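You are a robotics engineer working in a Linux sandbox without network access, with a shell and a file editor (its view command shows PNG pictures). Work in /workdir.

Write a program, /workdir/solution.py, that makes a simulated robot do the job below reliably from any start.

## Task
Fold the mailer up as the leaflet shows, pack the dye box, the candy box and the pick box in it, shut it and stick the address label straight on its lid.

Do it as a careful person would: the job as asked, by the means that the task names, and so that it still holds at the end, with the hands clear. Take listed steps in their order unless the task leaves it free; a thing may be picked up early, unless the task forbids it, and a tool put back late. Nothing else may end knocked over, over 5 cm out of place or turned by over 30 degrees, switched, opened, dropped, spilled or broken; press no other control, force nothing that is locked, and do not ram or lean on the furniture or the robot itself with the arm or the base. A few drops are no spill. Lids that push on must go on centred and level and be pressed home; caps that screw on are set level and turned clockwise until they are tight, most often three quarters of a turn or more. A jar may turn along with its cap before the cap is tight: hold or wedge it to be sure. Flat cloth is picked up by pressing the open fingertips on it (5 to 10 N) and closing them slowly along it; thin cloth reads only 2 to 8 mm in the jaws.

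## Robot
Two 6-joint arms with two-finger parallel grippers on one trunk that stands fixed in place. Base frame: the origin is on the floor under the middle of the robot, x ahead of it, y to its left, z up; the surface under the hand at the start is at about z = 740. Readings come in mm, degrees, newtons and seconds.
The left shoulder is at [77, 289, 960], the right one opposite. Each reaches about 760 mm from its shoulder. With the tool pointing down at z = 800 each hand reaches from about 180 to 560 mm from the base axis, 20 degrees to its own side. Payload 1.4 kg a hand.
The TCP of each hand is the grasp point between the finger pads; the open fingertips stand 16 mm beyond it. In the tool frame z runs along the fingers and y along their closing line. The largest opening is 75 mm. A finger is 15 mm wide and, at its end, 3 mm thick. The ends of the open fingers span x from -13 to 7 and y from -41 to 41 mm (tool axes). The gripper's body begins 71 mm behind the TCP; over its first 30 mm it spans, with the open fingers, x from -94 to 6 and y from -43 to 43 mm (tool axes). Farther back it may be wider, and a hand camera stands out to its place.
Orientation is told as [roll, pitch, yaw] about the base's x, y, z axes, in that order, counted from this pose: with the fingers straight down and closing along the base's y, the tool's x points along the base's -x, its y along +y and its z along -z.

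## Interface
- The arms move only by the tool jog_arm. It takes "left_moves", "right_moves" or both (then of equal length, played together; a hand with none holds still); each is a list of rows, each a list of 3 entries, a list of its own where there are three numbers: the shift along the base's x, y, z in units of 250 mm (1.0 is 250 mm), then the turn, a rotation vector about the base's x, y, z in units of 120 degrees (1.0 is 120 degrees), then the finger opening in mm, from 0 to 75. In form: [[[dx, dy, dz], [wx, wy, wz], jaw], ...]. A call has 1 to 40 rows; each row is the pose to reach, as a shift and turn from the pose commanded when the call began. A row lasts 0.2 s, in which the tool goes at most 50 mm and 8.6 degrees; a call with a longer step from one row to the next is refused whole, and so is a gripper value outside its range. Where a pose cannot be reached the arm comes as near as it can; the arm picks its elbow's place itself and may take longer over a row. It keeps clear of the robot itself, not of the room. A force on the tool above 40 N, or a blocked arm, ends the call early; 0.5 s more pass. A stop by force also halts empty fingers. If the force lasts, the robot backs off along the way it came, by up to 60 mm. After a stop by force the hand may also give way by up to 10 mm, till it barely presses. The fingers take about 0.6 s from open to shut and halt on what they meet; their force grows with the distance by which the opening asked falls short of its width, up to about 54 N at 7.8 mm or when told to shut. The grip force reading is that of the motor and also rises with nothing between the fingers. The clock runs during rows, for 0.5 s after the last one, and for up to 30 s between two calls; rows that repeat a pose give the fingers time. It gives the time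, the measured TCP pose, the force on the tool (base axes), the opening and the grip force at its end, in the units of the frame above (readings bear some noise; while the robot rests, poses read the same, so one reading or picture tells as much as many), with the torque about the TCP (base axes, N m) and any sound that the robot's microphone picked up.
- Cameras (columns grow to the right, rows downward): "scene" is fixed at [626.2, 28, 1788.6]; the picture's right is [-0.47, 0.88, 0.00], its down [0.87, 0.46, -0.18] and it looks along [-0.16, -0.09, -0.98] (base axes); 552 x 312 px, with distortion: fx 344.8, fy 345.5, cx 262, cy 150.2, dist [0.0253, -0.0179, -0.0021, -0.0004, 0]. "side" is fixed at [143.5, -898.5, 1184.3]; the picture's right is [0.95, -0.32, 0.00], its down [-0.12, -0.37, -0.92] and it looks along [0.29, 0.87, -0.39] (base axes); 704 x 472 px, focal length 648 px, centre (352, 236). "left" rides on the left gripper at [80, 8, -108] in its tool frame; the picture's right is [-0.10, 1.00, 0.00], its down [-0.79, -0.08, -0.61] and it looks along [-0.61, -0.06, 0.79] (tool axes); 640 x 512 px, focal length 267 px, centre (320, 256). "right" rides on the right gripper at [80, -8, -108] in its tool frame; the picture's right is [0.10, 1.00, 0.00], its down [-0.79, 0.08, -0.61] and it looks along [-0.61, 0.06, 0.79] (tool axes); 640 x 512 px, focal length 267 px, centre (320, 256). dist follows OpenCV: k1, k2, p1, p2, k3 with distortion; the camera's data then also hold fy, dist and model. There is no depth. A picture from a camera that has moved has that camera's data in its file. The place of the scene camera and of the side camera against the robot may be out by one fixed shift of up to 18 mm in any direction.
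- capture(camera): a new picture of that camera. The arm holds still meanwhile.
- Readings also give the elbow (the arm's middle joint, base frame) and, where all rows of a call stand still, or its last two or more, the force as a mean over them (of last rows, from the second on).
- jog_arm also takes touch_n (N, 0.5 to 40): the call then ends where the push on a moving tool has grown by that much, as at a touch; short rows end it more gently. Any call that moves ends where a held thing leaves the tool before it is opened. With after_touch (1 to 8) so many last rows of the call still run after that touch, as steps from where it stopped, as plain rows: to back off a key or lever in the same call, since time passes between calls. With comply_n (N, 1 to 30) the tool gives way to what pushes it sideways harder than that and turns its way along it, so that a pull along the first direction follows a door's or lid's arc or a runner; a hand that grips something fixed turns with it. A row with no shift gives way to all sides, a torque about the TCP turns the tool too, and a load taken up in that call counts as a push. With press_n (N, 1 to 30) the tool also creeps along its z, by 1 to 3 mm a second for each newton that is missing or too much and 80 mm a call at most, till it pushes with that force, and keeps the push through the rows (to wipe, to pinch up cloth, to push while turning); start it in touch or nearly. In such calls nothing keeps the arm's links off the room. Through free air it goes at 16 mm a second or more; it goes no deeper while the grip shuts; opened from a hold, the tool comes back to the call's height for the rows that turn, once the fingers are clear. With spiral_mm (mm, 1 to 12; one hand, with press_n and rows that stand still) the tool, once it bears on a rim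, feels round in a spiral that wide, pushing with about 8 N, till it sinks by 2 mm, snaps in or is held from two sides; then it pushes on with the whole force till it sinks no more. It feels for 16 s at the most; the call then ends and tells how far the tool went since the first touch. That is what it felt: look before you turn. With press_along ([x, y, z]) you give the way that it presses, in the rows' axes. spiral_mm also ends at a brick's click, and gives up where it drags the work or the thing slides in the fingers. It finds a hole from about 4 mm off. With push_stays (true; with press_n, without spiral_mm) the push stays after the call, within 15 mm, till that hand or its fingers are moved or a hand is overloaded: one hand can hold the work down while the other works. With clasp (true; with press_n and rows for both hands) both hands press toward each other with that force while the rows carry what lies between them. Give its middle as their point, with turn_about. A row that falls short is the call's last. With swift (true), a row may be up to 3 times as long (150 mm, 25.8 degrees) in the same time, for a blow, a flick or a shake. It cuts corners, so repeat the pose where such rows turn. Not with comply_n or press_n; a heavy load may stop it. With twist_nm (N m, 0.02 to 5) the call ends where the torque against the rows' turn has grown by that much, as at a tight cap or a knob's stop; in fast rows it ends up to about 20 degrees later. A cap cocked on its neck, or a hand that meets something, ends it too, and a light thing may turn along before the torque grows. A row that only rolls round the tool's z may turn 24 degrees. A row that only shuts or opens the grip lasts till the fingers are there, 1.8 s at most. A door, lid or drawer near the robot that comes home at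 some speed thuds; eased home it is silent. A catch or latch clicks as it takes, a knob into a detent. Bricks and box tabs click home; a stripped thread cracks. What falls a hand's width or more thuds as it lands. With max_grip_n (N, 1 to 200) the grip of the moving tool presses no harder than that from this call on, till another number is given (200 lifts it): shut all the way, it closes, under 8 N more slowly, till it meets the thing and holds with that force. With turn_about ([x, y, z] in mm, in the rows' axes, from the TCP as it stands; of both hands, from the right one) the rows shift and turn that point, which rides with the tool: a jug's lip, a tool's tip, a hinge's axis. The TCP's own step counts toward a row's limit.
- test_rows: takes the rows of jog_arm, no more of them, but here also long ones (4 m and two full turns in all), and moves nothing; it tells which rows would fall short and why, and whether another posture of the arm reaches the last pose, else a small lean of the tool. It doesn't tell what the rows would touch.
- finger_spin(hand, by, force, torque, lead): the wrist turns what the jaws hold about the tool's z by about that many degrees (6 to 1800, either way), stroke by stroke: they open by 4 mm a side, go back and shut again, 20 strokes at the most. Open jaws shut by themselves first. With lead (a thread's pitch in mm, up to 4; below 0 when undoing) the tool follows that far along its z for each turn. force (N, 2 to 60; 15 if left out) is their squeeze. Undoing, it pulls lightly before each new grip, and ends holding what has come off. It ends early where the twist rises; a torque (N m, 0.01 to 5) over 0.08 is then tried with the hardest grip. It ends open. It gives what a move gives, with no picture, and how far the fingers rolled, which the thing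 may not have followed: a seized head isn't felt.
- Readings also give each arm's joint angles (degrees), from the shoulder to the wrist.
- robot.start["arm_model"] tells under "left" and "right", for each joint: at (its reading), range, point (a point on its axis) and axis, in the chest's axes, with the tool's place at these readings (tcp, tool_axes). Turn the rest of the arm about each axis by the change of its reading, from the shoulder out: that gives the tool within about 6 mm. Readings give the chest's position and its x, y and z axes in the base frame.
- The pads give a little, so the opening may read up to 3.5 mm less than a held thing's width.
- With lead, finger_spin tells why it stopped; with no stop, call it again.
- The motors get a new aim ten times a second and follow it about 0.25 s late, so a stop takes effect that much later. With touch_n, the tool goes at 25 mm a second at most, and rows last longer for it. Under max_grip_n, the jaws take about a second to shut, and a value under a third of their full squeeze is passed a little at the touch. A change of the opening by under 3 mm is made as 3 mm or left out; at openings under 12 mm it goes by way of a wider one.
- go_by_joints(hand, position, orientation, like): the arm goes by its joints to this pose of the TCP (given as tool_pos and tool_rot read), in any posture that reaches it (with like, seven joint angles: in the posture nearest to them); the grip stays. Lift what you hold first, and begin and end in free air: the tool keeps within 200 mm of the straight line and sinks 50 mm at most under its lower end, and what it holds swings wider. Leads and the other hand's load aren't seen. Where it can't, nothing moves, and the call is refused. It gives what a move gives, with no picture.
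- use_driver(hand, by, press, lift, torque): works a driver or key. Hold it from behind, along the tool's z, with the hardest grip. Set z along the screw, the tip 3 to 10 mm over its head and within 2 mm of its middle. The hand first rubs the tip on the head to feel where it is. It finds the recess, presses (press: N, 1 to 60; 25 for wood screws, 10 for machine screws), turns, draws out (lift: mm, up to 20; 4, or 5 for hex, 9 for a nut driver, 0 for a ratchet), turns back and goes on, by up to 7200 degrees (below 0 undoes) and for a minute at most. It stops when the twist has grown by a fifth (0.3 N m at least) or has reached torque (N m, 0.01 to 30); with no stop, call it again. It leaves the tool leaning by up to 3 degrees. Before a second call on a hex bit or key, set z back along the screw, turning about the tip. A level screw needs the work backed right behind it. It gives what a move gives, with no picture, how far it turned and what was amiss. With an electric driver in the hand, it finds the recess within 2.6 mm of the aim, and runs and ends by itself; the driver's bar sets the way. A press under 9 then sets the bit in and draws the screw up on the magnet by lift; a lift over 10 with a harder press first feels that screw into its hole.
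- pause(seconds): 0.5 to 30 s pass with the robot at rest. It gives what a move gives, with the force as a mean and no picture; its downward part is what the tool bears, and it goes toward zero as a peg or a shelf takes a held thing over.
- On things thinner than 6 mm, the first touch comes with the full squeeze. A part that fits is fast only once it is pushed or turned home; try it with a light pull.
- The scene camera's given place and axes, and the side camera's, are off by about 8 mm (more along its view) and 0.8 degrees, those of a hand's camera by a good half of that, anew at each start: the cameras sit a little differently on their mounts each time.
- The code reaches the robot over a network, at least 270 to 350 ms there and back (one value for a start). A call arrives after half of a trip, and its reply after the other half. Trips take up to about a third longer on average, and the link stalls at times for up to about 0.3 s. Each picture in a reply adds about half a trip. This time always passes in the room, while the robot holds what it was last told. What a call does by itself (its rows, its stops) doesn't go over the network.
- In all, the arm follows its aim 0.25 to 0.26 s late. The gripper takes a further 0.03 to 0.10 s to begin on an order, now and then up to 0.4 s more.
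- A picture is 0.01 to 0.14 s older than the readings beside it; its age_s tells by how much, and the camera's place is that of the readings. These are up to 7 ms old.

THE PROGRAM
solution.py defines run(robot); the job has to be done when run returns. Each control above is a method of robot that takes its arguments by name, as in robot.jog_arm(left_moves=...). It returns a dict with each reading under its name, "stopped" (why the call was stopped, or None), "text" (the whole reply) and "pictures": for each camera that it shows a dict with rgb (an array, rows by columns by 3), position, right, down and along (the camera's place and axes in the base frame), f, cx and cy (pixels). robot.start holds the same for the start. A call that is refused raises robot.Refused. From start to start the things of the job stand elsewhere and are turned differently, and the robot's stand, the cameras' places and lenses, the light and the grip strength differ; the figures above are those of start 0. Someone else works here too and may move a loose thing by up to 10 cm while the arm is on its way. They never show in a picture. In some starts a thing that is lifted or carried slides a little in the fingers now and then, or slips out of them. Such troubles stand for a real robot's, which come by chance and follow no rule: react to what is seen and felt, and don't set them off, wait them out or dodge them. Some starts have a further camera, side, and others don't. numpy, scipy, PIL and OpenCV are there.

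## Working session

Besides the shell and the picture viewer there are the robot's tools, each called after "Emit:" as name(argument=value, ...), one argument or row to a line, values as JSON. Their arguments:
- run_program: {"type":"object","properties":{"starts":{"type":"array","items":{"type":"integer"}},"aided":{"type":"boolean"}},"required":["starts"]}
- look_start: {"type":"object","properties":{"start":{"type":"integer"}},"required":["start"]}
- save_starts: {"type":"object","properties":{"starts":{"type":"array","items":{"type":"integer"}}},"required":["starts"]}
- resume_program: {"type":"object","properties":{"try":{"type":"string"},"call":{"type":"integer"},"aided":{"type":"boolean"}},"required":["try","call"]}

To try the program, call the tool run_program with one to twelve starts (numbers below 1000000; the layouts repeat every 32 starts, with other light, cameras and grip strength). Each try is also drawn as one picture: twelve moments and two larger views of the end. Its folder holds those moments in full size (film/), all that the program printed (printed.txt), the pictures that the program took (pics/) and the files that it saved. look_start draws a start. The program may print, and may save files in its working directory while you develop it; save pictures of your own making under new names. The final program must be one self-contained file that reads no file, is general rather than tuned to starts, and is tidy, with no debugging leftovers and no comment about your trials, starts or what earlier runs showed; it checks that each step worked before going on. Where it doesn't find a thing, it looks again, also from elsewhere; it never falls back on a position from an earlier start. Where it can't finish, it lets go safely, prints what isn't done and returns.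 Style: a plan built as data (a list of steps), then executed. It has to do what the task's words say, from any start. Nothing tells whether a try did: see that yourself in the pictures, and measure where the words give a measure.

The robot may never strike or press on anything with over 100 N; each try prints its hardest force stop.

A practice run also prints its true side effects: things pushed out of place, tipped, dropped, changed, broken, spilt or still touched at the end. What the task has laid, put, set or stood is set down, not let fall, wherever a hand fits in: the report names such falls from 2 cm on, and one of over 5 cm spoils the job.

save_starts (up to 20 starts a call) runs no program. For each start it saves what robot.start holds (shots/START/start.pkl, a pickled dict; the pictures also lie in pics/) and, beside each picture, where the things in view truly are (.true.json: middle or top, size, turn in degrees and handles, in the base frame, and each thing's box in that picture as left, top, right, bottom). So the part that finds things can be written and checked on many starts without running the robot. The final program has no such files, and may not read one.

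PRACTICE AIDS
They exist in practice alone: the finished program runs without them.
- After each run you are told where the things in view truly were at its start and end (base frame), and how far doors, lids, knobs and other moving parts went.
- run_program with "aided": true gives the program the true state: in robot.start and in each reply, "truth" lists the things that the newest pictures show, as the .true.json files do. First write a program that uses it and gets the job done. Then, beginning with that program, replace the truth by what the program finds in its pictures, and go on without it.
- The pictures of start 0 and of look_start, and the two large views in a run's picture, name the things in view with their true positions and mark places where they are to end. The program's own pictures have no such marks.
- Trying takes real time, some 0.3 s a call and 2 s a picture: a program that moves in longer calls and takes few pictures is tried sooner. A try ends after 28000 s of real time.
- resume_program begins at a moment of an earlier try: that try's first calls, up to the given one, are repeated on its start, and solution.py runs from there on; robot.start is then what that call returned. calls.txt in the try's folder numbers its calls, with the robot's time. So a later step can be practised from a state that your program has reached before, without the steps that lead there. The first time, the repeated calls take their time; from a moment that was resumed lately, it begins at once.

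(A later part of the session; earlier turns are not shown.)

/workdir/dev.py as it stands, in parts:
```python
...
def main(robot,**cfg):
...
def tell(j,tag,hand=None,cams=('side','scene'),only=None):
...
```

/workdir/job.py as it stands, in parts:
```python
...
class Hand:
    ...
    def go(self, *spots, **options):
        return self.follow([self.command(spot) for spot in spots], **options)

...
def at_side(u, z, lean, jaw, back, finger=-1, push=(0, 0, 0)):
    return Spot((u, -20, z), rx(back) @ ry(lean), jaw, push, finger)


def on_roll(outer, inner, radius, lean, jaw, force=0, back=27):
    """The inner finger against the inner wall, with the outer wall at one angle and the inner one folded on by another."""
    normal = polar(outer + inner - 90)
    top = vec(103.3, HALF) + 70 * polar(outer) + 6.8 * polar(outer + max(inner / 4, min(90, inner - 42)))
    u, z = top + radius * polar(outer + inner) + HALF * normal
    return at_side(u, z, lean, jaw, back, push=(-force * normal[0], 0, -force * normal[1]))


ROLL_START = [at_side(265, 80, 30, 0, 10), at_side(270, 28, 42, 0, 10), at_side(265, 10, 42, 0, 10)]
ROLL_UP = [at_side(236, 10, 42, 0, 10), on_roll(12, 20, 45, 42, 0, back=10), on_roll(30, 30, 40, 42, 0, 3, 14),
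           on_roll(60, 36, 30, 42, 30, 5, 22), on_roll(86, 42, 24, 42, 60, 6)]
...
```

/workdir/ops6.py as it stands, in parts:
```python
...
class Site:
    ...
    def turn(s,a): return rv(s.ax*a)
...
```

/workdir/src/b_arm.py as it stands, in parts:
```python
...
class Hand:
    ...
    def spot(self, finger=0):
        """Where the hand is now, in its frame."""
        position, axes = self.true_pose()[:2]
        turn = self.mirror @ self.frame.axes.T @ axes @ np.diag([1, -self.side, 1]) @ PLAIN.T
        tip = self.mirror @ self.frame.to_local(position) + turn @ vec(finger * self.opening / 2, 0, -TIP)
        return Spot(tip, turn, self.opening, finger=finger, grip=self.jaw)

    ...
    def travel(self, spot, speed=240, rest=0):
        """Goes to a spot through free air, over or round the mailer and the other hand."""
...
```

Emit:
resume_program(
  try="114_start18",
  call=406,
  aided=true,
)

```text
start 18: the program ran to its end; ended at 888 s after 47 calls; force stops 0; side effects: pk box left back ear is still touched; pk box right inner is still touched; pk box left front ear is still touched; picture: runs/118_start18/film.png
truly, at the start (base frame, mm): mailer middle [354.0, -52.0, 741.0], turned -74.0 degrees; dye box middle [370.0, 246.0, 748.0], turned -12.0 degrees; mailer inside top [357.0, -51.0, 743.0], turned -74.0 degrees; candy box middle [491.0, 242.0, 748.0], turned -127.0 degrees; pick box middle [468.0, -352.0, 748.0], turned 160.0 degrees; address label middle [573.0, -320.0, 815.0], turned -86.0 degrees; mailer left outer wall middle [315.0, 81.0, 741.0], turned to -0.0 degrees (shut 90.0, open 0.0); mailer left wall top middle [305.0, 118.0, 741.0], turned to 0.0 degrees (shut 90.0, open 0.0); mailer left inner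 wall middle [294.0, 154.0, 741.0], turned to 0.0 degrees (shut 90.0, open 0.0); mailer left back ear middle [408.0, 95.0, 741.0], turned to 0.0 degrees (shut 90.0, open 0.0); mailer left front ear middle [230.0, 43.0, 741.0], turned to -0.0 degrees (shut 90.0, open 0.0); mailer back wall middle [444.0, -27.0, 741.0], turned to -0.0 degrees (shut 90.0, open 0.0); mailer front wall middle [263.0, -78.0, 741.0], turned to 0.0 degrees (shut 90.0, open 0.0); mailer left lid wing middle [500.0, 112.0, 741.0], turned to 0.0 degrees (shut 90.0, open 0.0); mailer lid middle [533.0, -1.0, 741.0], turned to -0.0 degrees (shut 90.0, open 0.0); mailer right outer wall middle [392.0, -186.0, 741.0], turned to -0.0 degrees (shut 90.0, open 0.0)
truly, at the end (base frame, mm): mailer middle [399.0, -34.0, 743.0], turned -95.0 degrees; dye box middle [302.0, 287.0, 748.0], turned -90.0 degrees; mailer inside top [403.0, -34.0, 745.0], turned -95.0 degrees; candy box middle [482.0, 262.0, 748.0], turned 150.0 degrees; pick box middle [455.0, -374.0, 748.0], turned 178.0 degrees; address label middle [573.0, -320.0, 815.0], turned -86.0 degrees; mailer right front ear middle [355.0, -130.0, 780.0], turned to 89.4 degrees (shut 90.0, open 0.0); mailer left back ear middle [442.0, 59.0, 776.0], turned to 97.2 degrees (shut 90.0, open 0.0); mailer right inner wall middle [391.0, -123.0, 782.0], turned to 84.1 degrees (shut 90.0, open 0.0); mailer right outer wall middle [389.0, -137.0, 780.0], turned to 89.1 degrees (shut 90.0, open 0.0); mailer right wall top middle [390.0, -133.0, 815.0], turned to 83.4 degrees (shut 90.0, open 0.0); mailer left front ear middle [374.0, 71.0, 777.0], turned to 86.3 degrees (shut 90.0, open 0.0); mailer left outer wall middle [412.0, 104.0, 742.0], turned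 to 1.2 degrees (shut 90.0, open 0.0); mailer left wall top middle [416.0, 142.0, 742.0], turned to 0.8 degrees (shut 90.0, open 0.0); mailer front wall middle [338.0, -28.0, 778.0], turned to 86.0 degrees (shut 90.0, open 0.0); mailer back wall middle [459.0, -39.0, 778.0], turned to 87.9 degrees (shut 90.0, open 0.0)
truly, parts that move: mailer left outer wall turns from 90 (shut) to 0 (open) degrees: -0 at the start, -0 to 1.4 on the way, 1.2 at the end; mailer left wall top turns from 90 (shut) to 0 (open) degrees: 0 at the start, 0 to 0.8 on the way, 0.8 at the end; mailer left inner wall turns from 90 (shut) to 0 (open) degrees: 0 at the start, 0 to 18.1 on the way, 18.1 at the end; mailer left back ear turns from 90 (shut) to 0 (open) degrees: 0 at the start, 0 to 99.1 on the way, 97.2 at the end; mailer left front ear turns from 90 (shut) to 0 (open) degrees: -0 at the start, -0 to 88.7 on the way, 86.3 at the end; mailer back wall turns from 90 (shut) to 0 (open) degrees: -0 at the start, -0 to 88.2 on the way, 87.9 at the end; mailer front wall turns from 90 (shut) to 0 (open) degrees: 0 at the start, 0 to 86.1 on the way, 86 at the end; mailer left lid wing turns from 90 (shut) to 0 (open) degrees: 0 at the start, 0 to 1.1 on the way, 1.1 at the end
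resumed 114_start18_11_406_829.6.pkl dt 0.4
back  lean 41.4 p2 tip [181.1 -19.8  39.4] jaw 0.0 F [-3. -0.  2.] M [395.0, -35.0, 742.0] -96.0 RIW=21 ROW=38
up  lean 42.3 p4 tip [125.2 -15.6  65.6] jaw 59.9 F [ 3. -2. -0.] M [395.0, -35.0, 742.0] -96.0 RIW=22 ROW=88
in0  lean 39.3 p6 tip [111.1 -14.7  64.6] jaw 55.4 F [ -2. -12.   1.] M [398.0, -27.0, 741.0] -96.0 RIW=22 ROW=91 RWT=12
in1  lean 29.9 p8 tip [ 88.3 -13.3  62.4] jaw 47.0 F [-0. -1.  2.] M [399.0, -24.0, 742.0] -96.0 RIW=32 ROW=90 RWT=73
in2  lean 4.3 p10 tip [ 89.4 -16.3  33.7] jaw 37.2 F [-1.  0.  4.] M [399.0, -24.0, 742.0] -96.0 RIW=64 ROW=89 RWT=98
home  lean -1.1 p12 tip [ 87.4 -15.9  33.2] jaw 25.5 F [-1.  1.  2.] M [399.0, -28.0, 742.0] -96.0 RIW=64 ROW=89 RWT=98
home2  lean -4.1 p14 tip [ 87.3 -16.   31.1] jaw 22.0 F [-3. -0. 18.] M [399.0, -28.0, 741.0] -96.0 RIW=73 ROW=90 RWT=90
pinch  lean -4.1 p16 tip [ 87.5 -16.5  29.4] jaw 22.0 F [-4. -1. 25.] M [399.0, -28.0, 741.0] -96.0 RIW=75 ROW=90 RWT=89
down  lean -4.5 p18 tip [ 90.4 -20.   24.7] jaw 21.8 F [-3. -1. 31.] M [399.0, -28.0, 741.0] -96.0 RIW=76 ROW=90 RWT=88
down2  lean -4.3 p20 tip [ 90.3 -19.9  20.8] jaw 22.4 F [-3.  0. 37.] M [399.0, -28.0, 741.0] -96.0 RIW=77 ROW=90 RWT=87
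light  lean -3.9 p22 tip [ 87.4 -16.3  17.9] jaw 23.4 F [-1.  2. 12.] M [399.0, -29.0, 741.0] -96.0 RIW=84 ROW=90 RWT=82
open24  lean 1.5 p24 tip [ 92.6 -18.1  22. ] jaw 23.9 F [ 2.  4. -3.] M [399.0, -34.0, 743.0] -95.0 RIW=84 ROW=89 RWT=83
FAILED 11 n 451 RuntimeError('end') ['fold_right_wall:1752', 'roll_wall:1720', 'roll:4', 'roll_:26']
end M 388,-40,-97 d-11,-6,-2 LIW=18 LBE=97 RIW=84 RWT=83 ROW=89 RBE=90 RFE=89 LFE=86 BW=88 FW=86 real 120
```

```bash
cd /workdir; cat > exp.py <<'E'
import dev,job
from dev import *
def roll(hand):
  try: roll_(hand)
  except Trouble as e: raise RuntimeError(str(e))
def roll_(hand):
    j=J[0]
    def t(tag,heard=''):
        sp=hand.spot();tell(j,'%s %s lean %.1f'%(tag,heard,np.degrees(np.arcsin(sp.turn[0,2]))),hand,('side','right'),('right i','right w','right o'))
    hand.travel(ROLL_START[0])
    hand.go(ROLL_START[1])
    hand.go(ROLL_START[-1], speed=60, rest=2)
    hand.go(*ROLL_UP[:3],on_roll(60,36,34,42,0,4,18),on_roll(80,42,34,42,0,5,22),speed=60,rest=1)
    hand.go(on_roll(55,34,34,42,0,0,18),on_roll(26,26,30,42,0,0,14),on_roll(24,24,14,42,0,0,14),speed=80,rest=1)
    t('up',hand.go(on_roll(55,26,14,42,30,3,22),on_roll(86,26,14,42,60,5),speed=60,rest=1))
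    t('in0',hand.go(at_side(88,89,40,56,27,push=(-6,0,-2)),speed=30,rest=1))
    t('in1',hand.go(at_side(72,83,36,50,27,push=(-3,0,-3)),on_roll(90,95,32,30,48,5),speed=30,rest=1))
    t('in2',hand.go(on_roll(90,120,38,16,45,5),on_roll(90,145,46,4,37,4),speed=30,rest=1))
    t('home',hand.go(at_side(82, 24, -3, 25, 27, push=(3, 0, 0)), speed=20, rest=1))
    t('home2',hand.go(at_side(89, 28, -3, 16, 24, push=(2, 0, 0)), speed=20, rest=1))
    t('pinch',hand.go(at_side(100, 32, -4, 0, 22, 0), speed=20, rest=6, max_grip_n=20))
    t('down',hand.go(at_side(100, 30, -4, 0, 22, 0,(0,0,-10)), speed=20, rest=3))
    t('down2',hand.go(at_side(100, 28, -4, 0, 22, 0,(0,0,-20)), speed=20, rest=3))
    t('down3',hand.go(at_side(100, 24, -4, 0, 22, 0,(0,0,-24)), speed=20, rest=3))
    t('light',hand.go(at_side(100, 24, -4, 0, 22, 0,(0,0,-12)), speed=20, rest=4,max_grip_n=6))
    hand.go(at_side(100,24,0,24,22,0),speed=20,rest=3,max_grip_n=200);t('open24')
    raise RuntimeError('end')
job.roll=roll
def run(robot): dev.main(robot,override=True,attempts=1)
E
```

```text
(no output)
```

Emit:
resume_program(
  try="114_start18",
  call=406,
  aided=true,
)

```text
start 18: the program ran to its end; ended at 890 s after 48 calls; force stops 0; side effects: pk box left back ear is still touched; pk box left front ear is still touched; picture: runs/119_start18/film.png
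truly, at the start (base frame, mm): mailer middle [354.0, -52.0, 741.0], turned -74.0 degrees; dye box middle [370.0, 246.0, 748.0], turned -12.0 degrees; mailer inside top [357.0, -51.0, 743.0], turned -74.0 degrees; candy box middle [491.0, 242.0, 748.0], turned -127.0 degrees; pick box middle [468.0, -352.0, 748.0], turned 160.0 degrees; address label middle [573.0, -320.0, 815.0], turned -86.0 degrees; mailer left outer wall middle [315.0, 81.0, 741.0], turned to -0.0 degrees (shut 90.0, open 0.0); mailer left wall top middle [305.0, 118.0, 741.0], turned to 0.0 degrees (shut 90.0, open 0.0); mailer left inner wall middle [294.0, 154.0, 741.0], turned to 0.0 degrees (shut 90.0, open 0.0); mailer left back ear middle [408.0, 95.0, 741.0], turned to 0.0 degrees (shut 90.0, open 0.0); mailer left front ear middle [230.0, 43.0, 741.0], turned to -0.0 degrees (shut 90.0, open 0.0); mailer back wall middle [444.0, -27.0, 741.0], turned to -0.0 degrees (shut 90.0, open 0.0); mailer front wall middle [263.0, -78.0, 741.0], turned to 0.0 degrees (shut 90.0, open 0.0); mailer left lid wing middle [500.0, 112.0, 741.0], turned to 0.0 degrees (shut 90.0, open 0.0); mailer lid middle [533.0, -1.0, 741.0], turned to -0.0 degrees (shut 90.0, open 0.0); mailer right outer wall middle [392.0, -186.0, 741.0], turned to -0.0 degrees (shut 90.0, open 0.0)
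truly, at the end (base frame, mm): mailer middle [396.0, -34.0, 742.0], turned -97.0 degrees; dye box middle [302.0, 287.0, 748.0], turned -90.0 degrees; mailer inside top [400.0, -35.0, 743.0], turned -97.0 degrees; candy box middle [482.0, 262.0, 748.0], turned 150.0 degrees; pick box middle [455.0, -374.0, 748.0], turned 178.0 degrees; address label middle [573.0, -320.0, 815.0], turned -86.0 degrees; mailer right front ear middle [349.0, -129.0, 778.0], turned to 89.5 degrees (shut 90.0, open 0.0); mailer left back ear middle [441.0, 58.0, 776.0], turned to 97.5 degrees (shut 90.0, open 0.0); mailer right outer wall middle [383.0, -137.0, 777.0], turned to 89.6 degrees (shut 90.0, open 0.0); mailer right inner wall middle [384.0, -130.0, 779.0], turned to 97.4 degrees (shut 90.0, open 0.0); mailer right wall top middle [384.0, -133.0, 813.0], turned to 81.9 degrees (shut 90.0, open 0.0); mailer left front ear middle [373.0, 71.0, 777.0], turned to 87.0 degrees (shut 90.0, open 0.0); mailer left outer wall middle [412.0, 103.0, 742.0], turned to 0.7 degrees (shut 90.0, open 0.0); mailer left wall top middle [416.0, 142.0, 742.0], turned to 0.8 degrees (shut 90.0, open 0.0); mailer back wall middle [455.0, -41.0, 777.0], turned to 87.9 degrees (shut 90.0, open 0.0); mailer left lid wing middle [472.0, 76.0, 869.0], turned to 1.1 degrees (shut 90.0, open 0.0)
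truly, parts that move: mailer left outer wall turns from 90 (shut) to 0 (open) degrees: -0 at the start, -0 to 1.4 on the way, 0.7 at the end; mailer left wall top turns from 90 (shut) to 0 (open) degrees: 0 at the start, 0 to 0.8 on the way, 0.8 at the end; mailer left inner wall turns from 90 (shut) to 0 (open) degrees: 0 at the start, 0 to 18.1 on the way, 18.1 at the end; mailer left back ear turns from 90 (shut) to 0 (open) degrees: 0 at the start, 0 to 98.2 on the way, 97.5 at the end; mailer left front ear turns from 90 (shut) to 0 (open) degrees: -0 at the start, -0 to 87.9 on the way, 87 at the end; mailer back wall turns from 90 (shut) to 0 (open) degrees: -0 at the start, -0 to 88.2 on the way, 87.9 at the end; mailer front wall turns from 90 (shut) to 0 (open) degrees: 0 at the start, 0 to 86.1 on the way, 86.1 at the end; mailer left lid wing turns from 90 (shut) to 0 (open) degrees: 0 at the start, 0 to 1.1 on the way, 1.1 at the end
resumed 114_start18_11_406_829.6.pkl dt 0.4
up  lean 43.1 p2 tip [123.9 -15.7  73.7] jaw 59.9 F [ 2. -2. -2.] M [394.0, -34.0, 742.0] -97.0 RIW=22 ROW=86
in0  lean 40.5 p4 tip [109.3 -17.5  71.3] jaw 55.7 F [-1. -6. -0.] M [395.0, -34.0, 742.0] -97.0 RIW=38 ROW=90 RWT=16
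in1  lean 30.5 p6 tip [ 86.9 -15.9  63.1] jaw 47.0 F [-1. -1.  2.] M [396.0, -33.0, 741.0] -96.0 RIW=46 ROW=89 RWT=54
in2  lean 4.4 p8 tip [ 87.8 -17.1  34.1] jaw 37.2 F [-2. -1.  2.] M [396.0, -34.0, 741.0] -96.0 RIW=51 ROW=89 RWT=98
home  lean -1.6 p10 tip [ 89.8 -16.4  26.9] jaw 25.3 F [-2.  0.  4.] M [396.0, -34.0, 741.0] -96.0 RIW=64 ROW=89 RWT=98
home2  lean -2.3 p12 tip [ 93.2 -14.9  29.4] jaw 17.4 F [-2. -1.  2.] M [397.0, -34.0, 742.0] -96.0 RIW=93 ROW=89 RWT=77
pinch  lean -3.2 p14 tip [ 95.6 -16.9  32.8] jaw 9.2 F [-3. -2. -0.] M [396.0, -34.0, 744.0] -97.0 RIW=106 ROW=90 RWT=74
down  lean -3.2 p16 tip [ 96.1 -18.5  28.5] jaw 9.2 F [-0.  0.  4.] M [395.0, -34.0, 742.0] -97.0 RIW=105 ROW=90 RWT=75
down2  lean -3.2 p18 tip [ 96.9 -19.2  27. ] jaw 9.4 F [-1. -0. 18.] M [395.0, -34.0, 741.0] -97.0 RIW=103 ROW=90 RWT=77
down3 click, click lean -3.6 p20 tip [ 99.7 -22.   22.4] jaw 9.4 F [-2.  0. 28.] M [395.0, -34.0, 741.0] -97.0 RIW=100 ROW=90 RWT=81
light  lean -3.0 p22 tip [ 97.  -18.7  21.3] jaw 9.9 F [2. 2. 5.] M [395.0, -34.0, 741.0] -97.0 RIW=98 ROW=90 RWT=82
open24  lean -0.7 p24 tip [102.7 -22.1  22.8] jaw 23.9 F [ 2.  1. -2.] M [396.0, -34.0, 742.0] -97.0 RIW=97 ROW=90 RWT=82
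FAILED 11 n 452 RuntimeError('end') ['fold_right_wall:1752', 'roll_wall:1720', 'roll:4', 'roll_:27']
end M 388,-41,-98 d-8,-7,-1 LIW=18 LBE=98 RIW=97 RWT=82 ROW=90 RBE=90 RFE=90 LFE=87 BW=88 FW=86 real 128
```

```bash
cd /workdir; ls; wc -l src/*.py; cat exp.py; cat dev.py
```

```text
__pycache__
build.py
calfit.py
chk.py
cl.py
comp.py
dev.py
dry.py
ed.py
ev.py
exp.py
geo.py
job.py
kin.py
lib.py
montage.py
ms.py
off.py
old
ops.py
ops2.py
ops3.py
ops4.py
ops5.py
ops6.py
ops7.py
ops8.py
ops9.py
pics
probe_an.py
rect.py
rig.py
runs
shots
solution.py
src
start0
states
survey.py
t.py
t2.py
t3.py
t4.py
t5.py
tops.py
truths.py
v
vis.py
   117 src/a_geometry.py
   359 src/b_arm.py
   126 src/c_mailer.py
   260 src/d_view.py
   111 src/d_view2.py
   109 src/e_rig.py
    96 src/f_survey.py
   100 src/g_place.py
   143 src/h_fold.py
   347 src/i_fold.py
   190 src/j_pack.py
   132 src/k_shut.py
    81 src/l_label.py
    63 src/z_plan.py
  2234 total
import dev,job
from dev import *
def roll(hand):
  try: roll_(hand)
  except Trouble as e: raise RuntimeError(str(e))
def roll_(hand):
    j=J[0]
    def t(tag,heard=''):
        sp=hand.spot();tell(j,'%s %s lean %.1f'%(tag,heard,np.degrees(np.arcsin(sp.turn[0,2]))),hand,('side','right'),('right i','right w','right o'))
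    hand.travel(ROLL_START[0])
    hand.go(ROLL_START[1])
    hand.go(ROLL_START[-1], speed=60, rest=2)
    hand.go(*ROLL_UP[:3],on_roll(60,36,34,42,0,4,18),on_roll(80,42,34,42,0,5,22),speed=60,rest=1)
    hand.go(on_roll(55,34,34,42,0,0,18),on_roll(26,26,30,42,0,0,14),on_roll(24,24,14,42,0,0,14),speed=80,rest=1)
    t('up',hand.go(on_roll(55,26,14,42,30,3,22),on_roll(86,26,14,42,60,5),speed=60,rest=1))
    t('in0',hand.go(at_side(88,89,40,56,27,push=(-6,0,-2)),speed=30,rest=1))
    t('in1',hand.go(at_side(72,83,36,50,27,push=(-3,0,-3)),on_roll(90,95,32,30,48,5),speed=30,rest=1))
    t('in2',hand.go(on_roll(90,120,38,16,45,5),on_roll(90,145,46,4,37,4),speed=30,rest=1))
    t('home',hand.go(at_side(82, 24, -3, 25, 27, push=(3, 0, 0)), speed=20, rest=1))
    t('home2',hand.go(at_side(89, 28, -3, 16, 24, push=(2, 0, 0)), speed=20, rest=1))
    t('pinch',hand.go(at_side(100, 32, -4, 0, 22, 0), speed=20, rest=6, max_grip_n=20))
    t('down',hand.go(at_side(100, 30, -4, 0, 22, 0,(0,0,-10)), speed=20, rest=3))
    t('down2',hand.go(at_side(100, 28, -4, 0, 22, 0,(0,0,-20)), speed=20, rest=3))
    t('down3',hand.go(at_side(100, 24, -4, 0, 22, 0,(0,0,-24)), speed=20, rest=3))
    t('light',hand.go(at_side(100, 24, -4, 0, 22, 0,(0,0,-12)), speed=20, rest=4,max_grip_n=6))
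    hand.go(at_side(100,24,0,24,22,0),speed=20,rest=3,max_grip_n=200);t('open24')
    raise RuntimeError('end')
job.roll=roll
def run(robot): dev.main(robot,override=True,attempts=1)
"""development wrapper: logging and truth (not part of the final program)"""
import sys,pickle,time,traceback,os,glob,re
sys.path.insert(0,'/workdir')
import numpy as np
import job
from job import *
np.set_printoptions(precision=1,suppress=True,linewidth=200)
T={};NOW={};PICS=[];MOVES=[];LOOKS=[];N=[0];J=[None];CFG=dict(override=False,last=99,verbose=False,attempts=2)
RUN=os.path.basename(os.getcwd());START=int(RUN.split('start')[-1].split('_')[0]) if 'start' in RUN else -1
def short(n): return ''.join(w[0] for w in n.split()).upper()
_call=Rig.call
def call(self,control,**a):
    N[0]+=1
    r=_call(self,control,**a)
    read={k:v for k,v in self.last.items() if k not in('pictures','truth','text')}
    if control=='capture':
        NOW.clear()
        for t in r.get('truth') or []: T[t['name']]=NOW[t['name']]=t
        PICS.append(dict(cam=a['camera'],pic={k:v for k,v in r['pictures'][a['camera']].items() if k!='rgb'},read=read,n=N[0],truth=r.get('truth'),
                         png=cv2.imencode('.png',r['pictures'][a['camera']]['rgb'])[1],mailer=copy.deepcopy(J[0].mailer) if J[0] else None))
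    else: MOVES.append(dict(n=N[0],control=control,kw={k:v for k,v in a.items() if not k.endswith('moves')},read=read,aim={h.name:h.aim for h in self.hands},
                            where=[f.name+':%d'%f.lineno for f in traceback.extract_stack()[-8:-1] if f.filename.endswith('job.py')]))
    if r.get('heard') and 'click' not in r['heard']: print('   heard',N[0],r['heard'][:60])
    return r
Rig.call=call
def true_angles(src=None): return {k[7:]:t['now'] for k,t in (src or NOW).items() if k.startswith('mailer ') and 'now' in t}
_locate=job.locate
def locate(views,mailer,spans,*a,**k):
    t0=time.process_time();seen,share=_locate(views,mailer,spans,*a,**k);tr=true_angles()
    LOOKS.append(dict(pic=len(PICS)-1,prior=copy.deepcopy(mailer),spans=spans,args=(a,k),seen=copy.deepcopy(seen),share=share,cpu=time.process_time()-t0))
    bad=[n for n in spans if n in tr and abs(tr[n]-seen.angles[n])>5]
    if bad or share<.55 or CFG['verbose']: print('   look',len(PICS)-1,'n',N[0],'share %.2f'%share,' '.join('%s %.0f/%.0f'%(short(n),seen.angles[n],tr.get(n,np.nan)) for n in spans))
    if CFG['override']:
        for n in bad: seen.angles[n]=tr[n]
    return seen,share
job.locate=locate
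_let_go=job.let_go
def let_go(j):
    print('   n',N[0],[f.name+':%d'%f.lineno for f in traceback.extract_tb(sys.exc_info()[2])][1:4])
    try: j.rig.call('capture',camera='scene')
    except Trouble: pass
    _let_go(j)
job.let_go=let_go
def save(**k):
    j=J[0];pickle.dump(dict(pics=PICS,moves=MOVES,looks=LOOKS,cal={h.name:h.calibration.values for h in j.rig.hands},wood={h.name:h.wood for h in j.rig.hands},**k),open('log.pkl','wb'))
def keep(j,i):
    robot,last=j.rig.robot,j.rig.last;j.rig.robot=None;j.rig.last={k:v for k,v in last.items() if k not in('pictures','truth')}
    os.makedirs('/workdir/states',exist_ok=True)
    pickle.dump((j,i,N[0],T),open('/workdir/states/%s_%02d_%d_%.1f.pkl'%(RUN,i,N[0],last['time']),'wb'));j.rig.robot,j.rig.last=robot,last
def restore(robot):
    t=robot.start['time'];c=[]
    for f in glob.glob('/workdir/states/*_start%d_*.pkl'%START):
        c.append((abs(float(f[:-4].split('_')[-1])-t),f))
    f=min(c)[1];j,i,N[0],tt=pickle.load(open(f,'rb'));T.update(tt);j.rig.robot,j.rig.last=robot,robot.start
    print('resumed',os.path.basename(f),'dt %.1f'%min(c)[0]);return j,i
def state(j):
    m=j.mailer;t=T.get('mailer');s='M %.0f,%.0f,%.0f'%(m.x,m.y,m.yaw)
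    if t: s+=' d%.0f,%.0f,%.0f'%(m.x-t['centre'][0],m.y-t['centre'][1],wrap(m.yaw-t['yaw']))
    return s
def main(robot,**cfg):
    CFG.update(cfg);first=0
    if robot.start['time']>1: j,first=restore(robot)
    else: j=Job(robot)
    J[0]=j;old=true_angles(T) if T else {};t0=time.time()
    try:
        for i,step in list(enumerate(PLAN))[first:CFG['last']+1]:
            if i>first: keep(j,i)
            if not perform(j,*step,attempts=CFG['attempts']): raise RuntimeError('step')
            new=true_angles(T) if T else {}
            print(i,step[1].__name__,'n%d t%.0f'%(N[0],j.rig.last['time']),state(j),' '.join('%s=%.0f'%(short(k),v) for k,v in new.items() if abs(v-old.get(k,0))>3));old=new
        keep(j,i+1)
    except Exception as e:
        print('FAILED',i,'n',N[0],repr(e)[:250],[f.name+':%d'%f.lineno for f in traceback.extract_tb(e.__traceback__)][2:])
    for c in ('scene','side'):
        try: j.rig.call('capture',camera=c)
        except Trouble: pass
    print('end',state(j),' '.join('%s=%.0f'%(short(k),v) for k,v in true_angles(T).items() if abs(v)>3),'real %.0f'%(time.time()-t0));save()
def tell(j,tag,hand=None,cams=('side','scene'),only=None):
    a={}
    for c in cams:
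        try: j.rig.call('capture',camera=c);a.update(true_angles())
        except Trouble: pass
    s=''
    if hand:
        sp=hand.spot();s='tip %s jaw %.1f F %s'%(sp.tip.round(1),hand.opening,vec(*j.rig.last[hand.name+'_contact_force']).round())
    t=T['mailer'];print(tag,'p%d'%(len(PICS)-1),s,'M',t['centre'],t['yaw'],' '.join('%s=%.0f'%(short(k),v) for k,v in sorted(a.items()) if abs(v)>3 and (only is None or any(o in k for o in only))))
```

```bash
cd /workdir; cat src/a_geometry.py src/b_arm.py
```

```text
"""Folds the mailer, packs the three boxes in it, shuts it and sticks the address label on its lid.

Lengths are in mm, angles in degrees and forces in N. Hand poses are written for the right hand in a
frame on the table (u to the right, v away from the robot, z up) and are mirrored for the left hand.
"""
import copy
import itertools
import math
import re
from contextlib import contextmanager
from dataclasses import dataclass, replace

import cv2
import numpy as np
from scipy import ndimage
from scipy.spatial.transform import Rotation

TABLE = 740.0
UPRIGHT = np.eye(3)


class Trouble(Exception):
    """A step did not go as it should."""


# ---------------------------------------------------------------- geometry

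def vec(*values):
    return np.array(values, float)


def rotation(vector):
    return cv2.Rodrigues(np.radians(np.asarray(vector, float)))[0]


def rotation_vector(matrix):
    return Rotation.from_matrix(matrix).as_rotvec(degrees=True)


def rx(angle):
    return rotation((angle, 0, 0))


def ry(angle):
    return rotation((0, angle, 0))


def rz(angle):
    return rotation((0, 0, angle))


def polar(angle):
    return vec(math.cos(math.radians(angle)), math.sin(math.radians(angle)))


def wrap(angle, period=360):
    return (angle + period / 2) % period - period / 2


def corners(*spans):
    return np.array(list(itertools.product(*spans)), float)


def rectangle(length, width, height=0, shift=0):
    return vec((1, 1, 0), (-1, 1, 0), (-1, -1, 0), (1, -1, 0)) * vec(length, width, 0) / 2 + vec(0, shift, height)


def dense(polygons, step=12):
    """Points along the outlines of polygons."""
    return np.vstack([np.linspace(start, end, 1 + int(np.linalg.norm(end - start) / step), endpoint=False)
                      for polygon in polygons for start, end in zip(polygon, np.roll(polygon, -1, axis=0))])


@dataclass
class Frame:
    """A place on the table. At a yaw of -90 its v axis points straight away from the robot."""
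    x: float
    y: float
    yaw: float = -90.0

    @property
    def origin(self):
        return vec(self.x, self.y, TABLE)

    @property
    def axes(self):
        return rz(self.yaw)

    def to_base(self, points):
        return np.asarray(points, float) @ self.axes.T + self.origin

    def to_local(self, points):
        return (np.asarray(points, float) - self.origin) @ self.axes

    def place(self):
        return Frame(self.x, self.y, self.yaw)

    def put(self, other):
        self.x, self.y, self.yaw = other.x, other.y, other.yaw

    def distance(self, other):
        return math.hypot(self.x - other.x, self.y - other.y)


def climb(score, start, steps, rounds=3):
    """Pattern search for the highest score near start."""
    best, steps = np.array(start, float), np.array(steps, float)
    top = score(best)
    for _ in range(rounds):
        for _ in range(12):
            trials = [best + sign * step for step in np.diag(steps) for sign in (1, -1)]
            scores = [score(trial) for trial in trials]
            if max(scores) <= top:
                break
            best, top = trials[int(np.argmax(scores))], max(scores)
        steps /= 2
    return best, top


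# ---------------------------------------------------------------- arms

TIP = 16.0                                              # fingertips beyond the TCP
CAMERA_PITCH = 37.7
DOWN = (0, 0, -1)
LEVEL = np.diag([-1.0, 1.0, -1.0])                      # tool axes at roll, pitch, yaw = 0
PLAIN = vec((0, -1, 0), (-1, 0, 0), (0, 0, -1))         # the same in a frame at a yaw of -90
JOINT_RANGE = vec((-148, 173), (-88, 118), (22, 175), (-88, 88), (2, 178), (-118, 118))
STIFFNESS = vec(320, 320, 320, 36, 15, 12)              # N m per radian
SAG = vec(0, 1.5, 0.8, 3.1, 8.0, 1.7)                   # bend beyond the readings, per metre of the hand's lever
FINGER = ((16, -5.5, 2), (-6, -29, 5.5), (-28, -56, 14), (-44, -94, 23), (-55, -94, 24.5))  # z, least x, thickness


def forward(side, angles):
    """TCP, tool axes, joint points and joint axes of the left (side 1) or right (side -1) arm."""
    y = 300 * side
    points = vec((60, y, 960), (80, y, 960), (80, y, 1224), (20, y, 1469), (20, y, 1543), (20, y, 1543))
    axes = vec((0, 0, -side), (0, 1, 0), (0, 1, 0), (0, 1, 0), (-side, 0, 0), (0, 1, 0))
    turn, shift = UPRIGHT, np.zeros(3)
    for i, angle in enumerate(angles):
        step = rotation(axes[i] * angle)
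        placed = turn @ points[i] + shift
        axes[i], turn = turn @ axes[i], turn @ step
        shift, points[i] = placed - turn @ points[i], placed
    return turn @ vec(64, 133.7 * side, 1543) + shift, turn @ vec((1, 0, 0), (0, 0, -side), (0, side, 0)), points, axes


def inverse(side, position, axes):
    """Joint angles for a tool pose, or None beyond the arm's length."""
    wx, wy, wz = (position - 166.3 * axes[:, 2] - 44 * axes[:, 0] - (60, 300 * side, 960)).tolist()
    (xx, yx, zx), (xy, yy, zy), (xz, yz, zz) = axes.tolist()
    swing = math.atan2(wy, wx)
    cos, sin = math.cos(swing), math.sin(swing)
    pitch = math.atan2(zx * cos + zy * sin, zz) % math.tau
    out, up = math.hypot(wx, wy) - 20 - 74 * math.sin(pitch), wz - 74 * math.cos(pitch)
    upper, fore = 264, math.hypot(60, 245)
    bend = (out ** 2 + up ** 2 - upper ** 2 - fore ** 2) / (2 * upper * fore)
    if abs(bend) > 1:
        return None
    bend = math.acos(bend)
    shoulder = math.atan2(out, up) - math.atan2(fore * math.sin(bend), upper + fore * math.cos(bend))
    elbow = bend + math.atan2(60, 245)
    tilt = math.acos(max(-1, min(1, side * (zx * sin - zy * cos))))
    a, b, c = cos * math.cos(pitch), sin * math.cos(pitch), -math.sin(pitch)
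    roll = side * math.atan2(a * yx + b * yy + c * yz, a * xx + b * xy + c * xz)
    return np.degrees((-side * swing, shoulder, elbow, pitch - shoulder - elbow, tilt, roll))


def leeway(side, position, axes):
    """How far the joints stay within their ranges."""
    angles = inverse(side, position, axes)
    if angles is None:
        return -60.0
    return min((angles - JOINT_RANGE[:, 0]).min(), (JOINT_RANGE[:, 1] - angles).min())


def within_reach(side, position, axes):
    """The pose itself, or the nearest one pitched or rolled about the fingertips that the arm reaches."""
    if leeway(side, position, axes) > 0.5:
        return position, axes
    tip = position + TIP * axes[:, 2]
    across = vec(300 * side - tip[1], tip[0] - 60, 0)
    for angle, axis, sign in itertools.product(range(1, 50), (across / np.linalg.norm(across), axes[:, 2]), (1, -1)):
        turned = rotation(axis * angle * sign) @ axes
        if leeway(side, tip - TIP * turned[:, 2], turned) > 0.5:
            return tip - TIP * turned[:, 2], turned
    raise Trouble("a pose is out of reach")


def levers(side, angles, point=None):
    """Joint torques in N m per newton at a point, or else at the hand's centre of mass."""
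    position, axes, points, joint_axes = forward(side, angles)
    point = position - axes @ (30, 0, 85) if point is None else point
    return np.cross(joint_axes, (point - points) / 1000)


class Calibration:
    """How an arm truly stands: shift and turn of its base, joint offsets, shift and turn of its camera."""
    USUAL = vec(1.8, 0, -1, 0, -1, 0, 0, 0.2, 0.1, 0.1, 0, 0, 0, 0, 0, 0, 0, 0)
    SPREAD = vec(9, 2.5, 1, 0.35, 0.5, 0.4, 0.5, 0.5, 0.4, 1.9, 1.6, 2.8, 3, 3.5, 12, 0.4, 0.4, 0.4)

    def __init__(self, side, values=USUAL):
        self.side, self.values, self.offsets = side, values, values[6:12]
        self.mount = np.r_[ry(-CAMERA_PITCH) @ values[12:15], values[15:]]
        shoulder = vec(60, 300 * side, 960)
        self.turn = rotation(values[3:6])
        self.shift = values[:3] + shoulder - self.turn @ shoulder

    def bend(self, angles):
        return self.offsets + SAG * (levers(self.side, angles) @ DOWN)

    def true_pose(self, angles):
        """TCP, tool axes and joint points at these joint readings."""
        position, axes, points, _ = forward(self.side, angles + self.bend(angles))
        return self.turn @ position + self.shift, self.turn @ axes, points @ self.turn.T + self.shift

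    def readings(self, position, axes):
        """The joint readings at which the tool truly has this pose, or a near one."""
        angles = inverse(self.side, *within_reach(self.side, self.turn.T @ (position - self.shift), self.turn.T @ axes))
        return angles - self.bend(angles)

    def camera_pose(self, view):
        """Where the hand's camera truly was for a picture."""
        (read, read_axes), (position, axes, _) = forward(self.side, view.angles)[:2], self.true_pose(view.angles)
        position = position + axes @ (read_axes.T @ (view.given.position - read) + self.mount[:3])
        return position, axes @ rotation(self.mount[3:]) @ read_axes.T @ view.given.axes

    def fingertip_pixels(self, view):
        """Where the open fingertips show in a picture."""
        position, axes = forward(self.side, view.angles)[:2]
        camera = view.given.moved(np.r_[axes @ self.mount[:3], axes @ self.mount[3:]])
        return camera.project(corners((6,), (-39.2, 39.2), (15.5,)) @ axes.T + position)


def gripper_parts(jaw):
    """The gripper as convex sets of points in tool axes: finger pieces, body, motor and camera."""
    parts = [np.vstack([corners((x, 6.5), (sign * jaw / 2, sign * (jaw / 2 + thick)), (z,)) for z, x, thick in pair])
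             for pair in zip(FINGER, FINGER[1:]) for sign in (1, -1)]
    motor = vec(*[(*(30 * polar(angle) - (44, 0)), z) for angle in range(0, 360, 45) for z in (-81, -205)])
    return parts + [corners((-94, 7), (-43, 43), (-53, -81)), motor, corners((-15, 108), (-20, 20), (-106, -140))]


def gap(points, position, axes, jaw):
    """How far the gripper is from the nearest of these points; negative if one is within it."""
    half = max(43, jaw / 2 + 24)
    middles = vec((-11, 0, 5), (-25, 0, -17), (-44, 0, -54), (-44, 0, -160), (46, 0, -123))
    sizes = vec((18, jaw / 2 + 6, 11), (32, jaw / 2 + 14, 11), (51, half, 27), (30, 30, 80), (62, 20, 17))
    beyond = np.abs((points - position) @ axes - middles[:, None]) - sizes[:, None]
    return (np.linalg.norm(np.maximum(beyond, 0), axis=2) + np.minimum(beyond.max(axis=2), 0)).min()


def between(start, end, step, turn_step):
    """Evenly spaced poses after one pose up to another."""
    shift, turn = end[0] - start[0], rotation_vector(end[1] @ start[1].T)
    count = math.ceil(max(np.linalg.norm(shift) / step, np.linalg.norm(turn) / turn_step, 1e-6))
    return [(start[0] + share * shift, rotation(share * turn) @ start[1]) for share in np.arange(1, count + 1) / count]


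@dataclass
class Spot:
    """A pose of the hand, given by where a fingertip is."""
    tip: tuple
    turn: np.ndarray = None     # from fingers down, closing along u
    jaw: float = 0
    push: tuple = (0, 0, 0)     # force that the tip is to exert
    finger: int = 0             # which tip: 0 midway; unturned, 1 is the outer and -1 the inner one
    grip: float = None          # opening to ask for, where the card is to keep the fingers at jaw

    def __post_init__(self):
        self.tip = np.array(self.tip, float)
        self.turn = UPRIGHT if self.turn is None else self.turn

    def shifted(self, u=0, v=0, z=0):
        return replace(self, tip=self.tip + (u, v, z))

    def backed(self, distance):
        """The same pose, drawn back along the fingers."""
        return replace(self, tip=self.tip + distance * self.turn[:, 2])

    def centred(self):
        """The same pose, given by the point between the fingertips."""
        return replace(self, tip=self.tip - self.turn[:, 0] * self.finger * self.jaw / 2, finger=0)

    def raised(self):
        """Higher by as much as a leaning fingertip's corner hangs below its middle."""
        return self.shifted(z=6 * abs(self.turn[2, 1]))

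    def pressing(self, force):
        return replace(self, push=(0, 0, -force))

    def opened(self, jaw):
        return replace(self, jaw=jaw, grip=None)


class Hand:
    """One arm. It keeps track of its commanded pose and allows for the give of its joints."""

    def __init__(self, rig, name, frame):
        self.rig, self.name, self.frame = rig, name, frame
        self.side = 1 if name == "left" else -1
        self.mirror = np.diag([-self.side, 1.0, 1.0])
        self.calibration, self.wood = Calibration(self.side), None
        self.aim, self.jaw = self.reading(), min(75.0, self.opening)

    @property
    def other(self):
        return self.rig.right if self.side == 1 else self.rig.left

    @property
    def opening(self):
        return self.rig.last[self.name + "_opening"]

    @contextmanager
    def working_in(self, frame):
        usual, self.frame = self.frame, frame
        try:
            yield
        finally:
            self.frame = usual

    def reading(self):
        turn = Rotation.from_euler("xyz", self.rig.last[self.name + "_tool_rot"], degrees=True).as_matrix()
        return vec(*self.rig.last[self.name + "_tool_pos"]), turn @ LEVEL

    def angles(self):
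        return inverse(self.side, *self.reading())

    def true_pose(self):
        return self.calibration.true_pose(self.angles())

    def spot(self, finger=0):
        """Where the hand is now, in its frame."""
        position, axes = self.true_pose()[:2]
        turn = self.mirror @ self.frame.axes.T @ axes @ np.diag([1, -self.side, 1]) @ PLAIN.T
        tip = self.mirror @ self.frame.to_local(position) + turn @ vec(finger * self.opening / 2, 0, -TIP)
        return Spot(tip, turn, self.opening, finger=finger, grip=self.jaw)

    def pose(self, spot, frame=None):
        """TCP and tool axes for a spot."""
        frame = frame or self.frame
        centre = spot.tip - spot.turn @ vec(spot.finger * spot.jaw / 2, 0, -TIP)
        axes = frame.axes @ self.mirror @ spot.turn @ PLAIN @ np.diag([1, -self.side, 1])
        return frame.to_base(self.mirror @ centre), axes

    def leeway(self, spots, frame=None):
        return min(leeway(self.side, *self.pose(spot, frame)) for spot in spots)

    def command(self, spot, frame=None):
        """The pose and opening to command so that the hand comes to the spot and pushes as it says."""
        frame = frame or self.frame
        angles = self.calibration.readings(*self.pose(spot, frame))
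        position, axes = forward(self.side, angles)[:2]
        tip = position + axes @ (0, self.side * spot.finger * spot.jaw / 2, TIP)
        torque = levers(self.side, angles, tip) @ frame.axes @ self.mirror @ spot.push
        position, axes = forward(self.side, angles + np.degrees(torque / STIFFNESS))[:2]
        return position, axes, spot.jaw if spot.grip is None else spot.grip

    def push(self):
        """The force that the fingertips exert, from how far the joints trail their command."""
        position, axes = self.reading()
        angles, aimed = self.angles(), inverse(self.side, *within_reach(self.side, *self.aim))
        weight = 1 / vec(1, 1, 1, 0.15, 0.1, 0.1)
        lever = levers(self.side, angles, position + TIP * axes[:, 2]) * weight[:, None]
        force = np.linalg.lstsq(lever, np.radians(aimed - angles) * STIFFNESS * weight, rcond=None)[0]
        return self.mirror @ self.frame.axes.T @ force

    def go(self, *spots, **options):
        return self.follow([self.command(spot) for spot in spots], **options)

    def risk(self, pose, jaw, obstacles):
        """Grows as a pose comes near to obstacles or to the ends of the joints' ranges."""
        return max(0, 25 - gap(obstacles, *pose, jaw)) ** 2 + 30 * max(0, 2 - leeway(self.side, *pose))

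    def travel(self, spot, speed=240, rest=0):
        """Goes to a spot through free air, over or round the mailer and the other hand."""
        mailer, obstacles = self.rig.mailer, self.rig.obstacles(self)
        start, goal, jaw = self.true_pose()[:2], self.pose(spot), max(spot.jaw, self.opening)

        def moved(pose, height, out=-np.inf, front=np.inf):
            u, v, z = self.mirror @ mailer.to_local(pose[0])
            return mailer.to_base(self.mirror @ (max(u, out), min(v, front), max(z, height))), pose[1]

        def cost(way):
            legs = list(zip([start] + way, way + [goal]))
            if max(np.linalg.norm(rotation_vector(a[1] @ b[1].T)) for a, b in legs) > 160:
                return np.inf
            return sum(self.risk(pose, jaw, obstacles) + 3 for leg in legs for pose in between(*leg, 30, 12))

        end = self.command(spot)
        halfway = forward(self.side, (self.angles() + self.calibration.readings(*goal)) / 2)[1]
        ways = [[], [((start[0] + goal[0]) / 2, halfway)]]
        for height in (120, 200, 260):
            first, last = moved(start, height), moved(goal, height)
            ways += [[first], [last], [first, last], [first, ((first[0] + last[0]) / 2, halfway), last],
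                     [first, moved(start, height, 290), moved(goal, height, 290), last]]
            ways += [[first, (moved(start, height, 280, -50)[0], axes), last] for axes in (start[1], goal[1], halfway)]
        vias = [(*forward(self.side, self.calibration.readings(*pose))[:2], self.jaw) for pose in min(ways, key=cost)]
        self.follow(vias + [end], speed=speed, rest=rest)

    def grip(self, jaw, rest=3, **options):
        return self.follow([(*self.aim, jaw)], rest=rest, **options)

    def nudge(self, shift, **options):
        return self.follow([(self.aim[0] + shift, self.aim[1], self.jaw)], **options)

    def follow(self, goals, speed=200, spin=40, rest=0, **options):
        """Moves through commanded poses, then stands still for so many rows. Returns what was heard."""
        rows = [(*within_reach(self.side, *pose), goal[2])
                for start, goal in zip([self.aim] + goals, goals) for pose in between(start, goal, speed / 5, spin / 5)]
        rows += rows[-1:] * rest
        heard = ""
        while rows:
            done = self.send(rows[:40], options)
            rows, heard = rows[done:], heard + str(self.rig.last.get("heard") or "")
        return heard

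    def send(self, rows, options):
        """One jog call. Returns how many of the rows are done."""
        start, start_axes = self.aim
        moves = [[((position - start) / 250).tolist(), (rotation_vector(axes @ start_axes.T) / 120).tolist(), float(jaw)]
                 for position, axes, jaw in rows]
        reply = self.rig.call("jog_arm", **{self.name + "_moves": moves}, **options)
        stopped = str(reply["stopped"] or "")
        row = re.search(r"row (\d+)", stopped)
        done = min(max(int(row.group(1)), 1), len(rows)) if row else len(rows)
        position, axes, self.jaw = rows[done - 1]
        if "press_n" in options:
            height = self.reading()[0][2] - max(0, reply[self.name + "_contact_force"][2]) / 2
            position = vec(*position[:2], height)
        self.aim = self.reading() if "now the measured" in stopped else (position, axes)
        if stopped and "left the tool" not in stopped:
            self.aim = self.reading()
            raise Trouble(f"the {self.name} hand was stopped: {stopped}")
        return done

    def miss(self, spot):
        """Goes to a spot in free air. Returns how far the joints' friction keeps the tip from it, along u and v."""
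        self.go(spot, speed=60, rest=2)
        return np.clip(spot.tip - self.spot(spot.finger).tip, -4, 4)[:2]

    def settle(self, spot):
        """Lowers the fingertips till they press as the spot says. Returns how much higher than the spot that is."""
        height, touch = 3.0, [spot.pressing(0).shifted(z=-3)] * 2
        for _ in range(4):
            self.go(*touch, spot.shifted(z=height), speed=30, rest=1)
            excess, touch = spot.push[2] - self.push()[2] - 3, []
            if abs(excess) < 3:
                break
            height += np.clip(excess / 4, -3, 3)
        return height

    def pinch(self, spot, **options):
        """Shuts the fingers on card."""
        self.go(spot, rest=4, max_grip_n=200, **options)
        if self.opening < 1:
            raise Trouble(f"the {self.name} hand missed the card")

    def swing(self, spots, force, frames=itertools.repeat(None), **options):
        """Moves on from the first spot through the others while it presses the work down on the table."""
        goals = [self.command(spot, frame) for spot, frame in zip(spots, frames)]
        sunk = vec(0, 0, self.aim[0][2] - goals[0][0][2])
        return self.follow([(position + sunk, axes, jaw) for position, axes, jaw in goals[1:]], speed=60, spin=25,
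                           press_n=force, press_along=DOWN, **options)

    def leave(self, jaw=24, distance=90):
        """Lets go and draws back along the fingers."""
        self.grip(jaw, max_grip_n=200)
        self.nudge(-distance * self.aim[1][:, 2], speed=150, rest=1)
        self.anchor()

    def anchor(self):
        """Makes the commanded pose certain again after pressing. The hand has to be in free air."""
        position, axes = self.reading()
        angles = Rotation.from_matrix(axes @ LEVEL).as_euler("xyz", degrees=True)
        self.rig.call("go_by_joints", hand=self.name, position=position.tolist(), orientation=angles.tolist(),
                      like=self.rig.last[self.name + "_joint angles"])
        self.aim = position, axes
```

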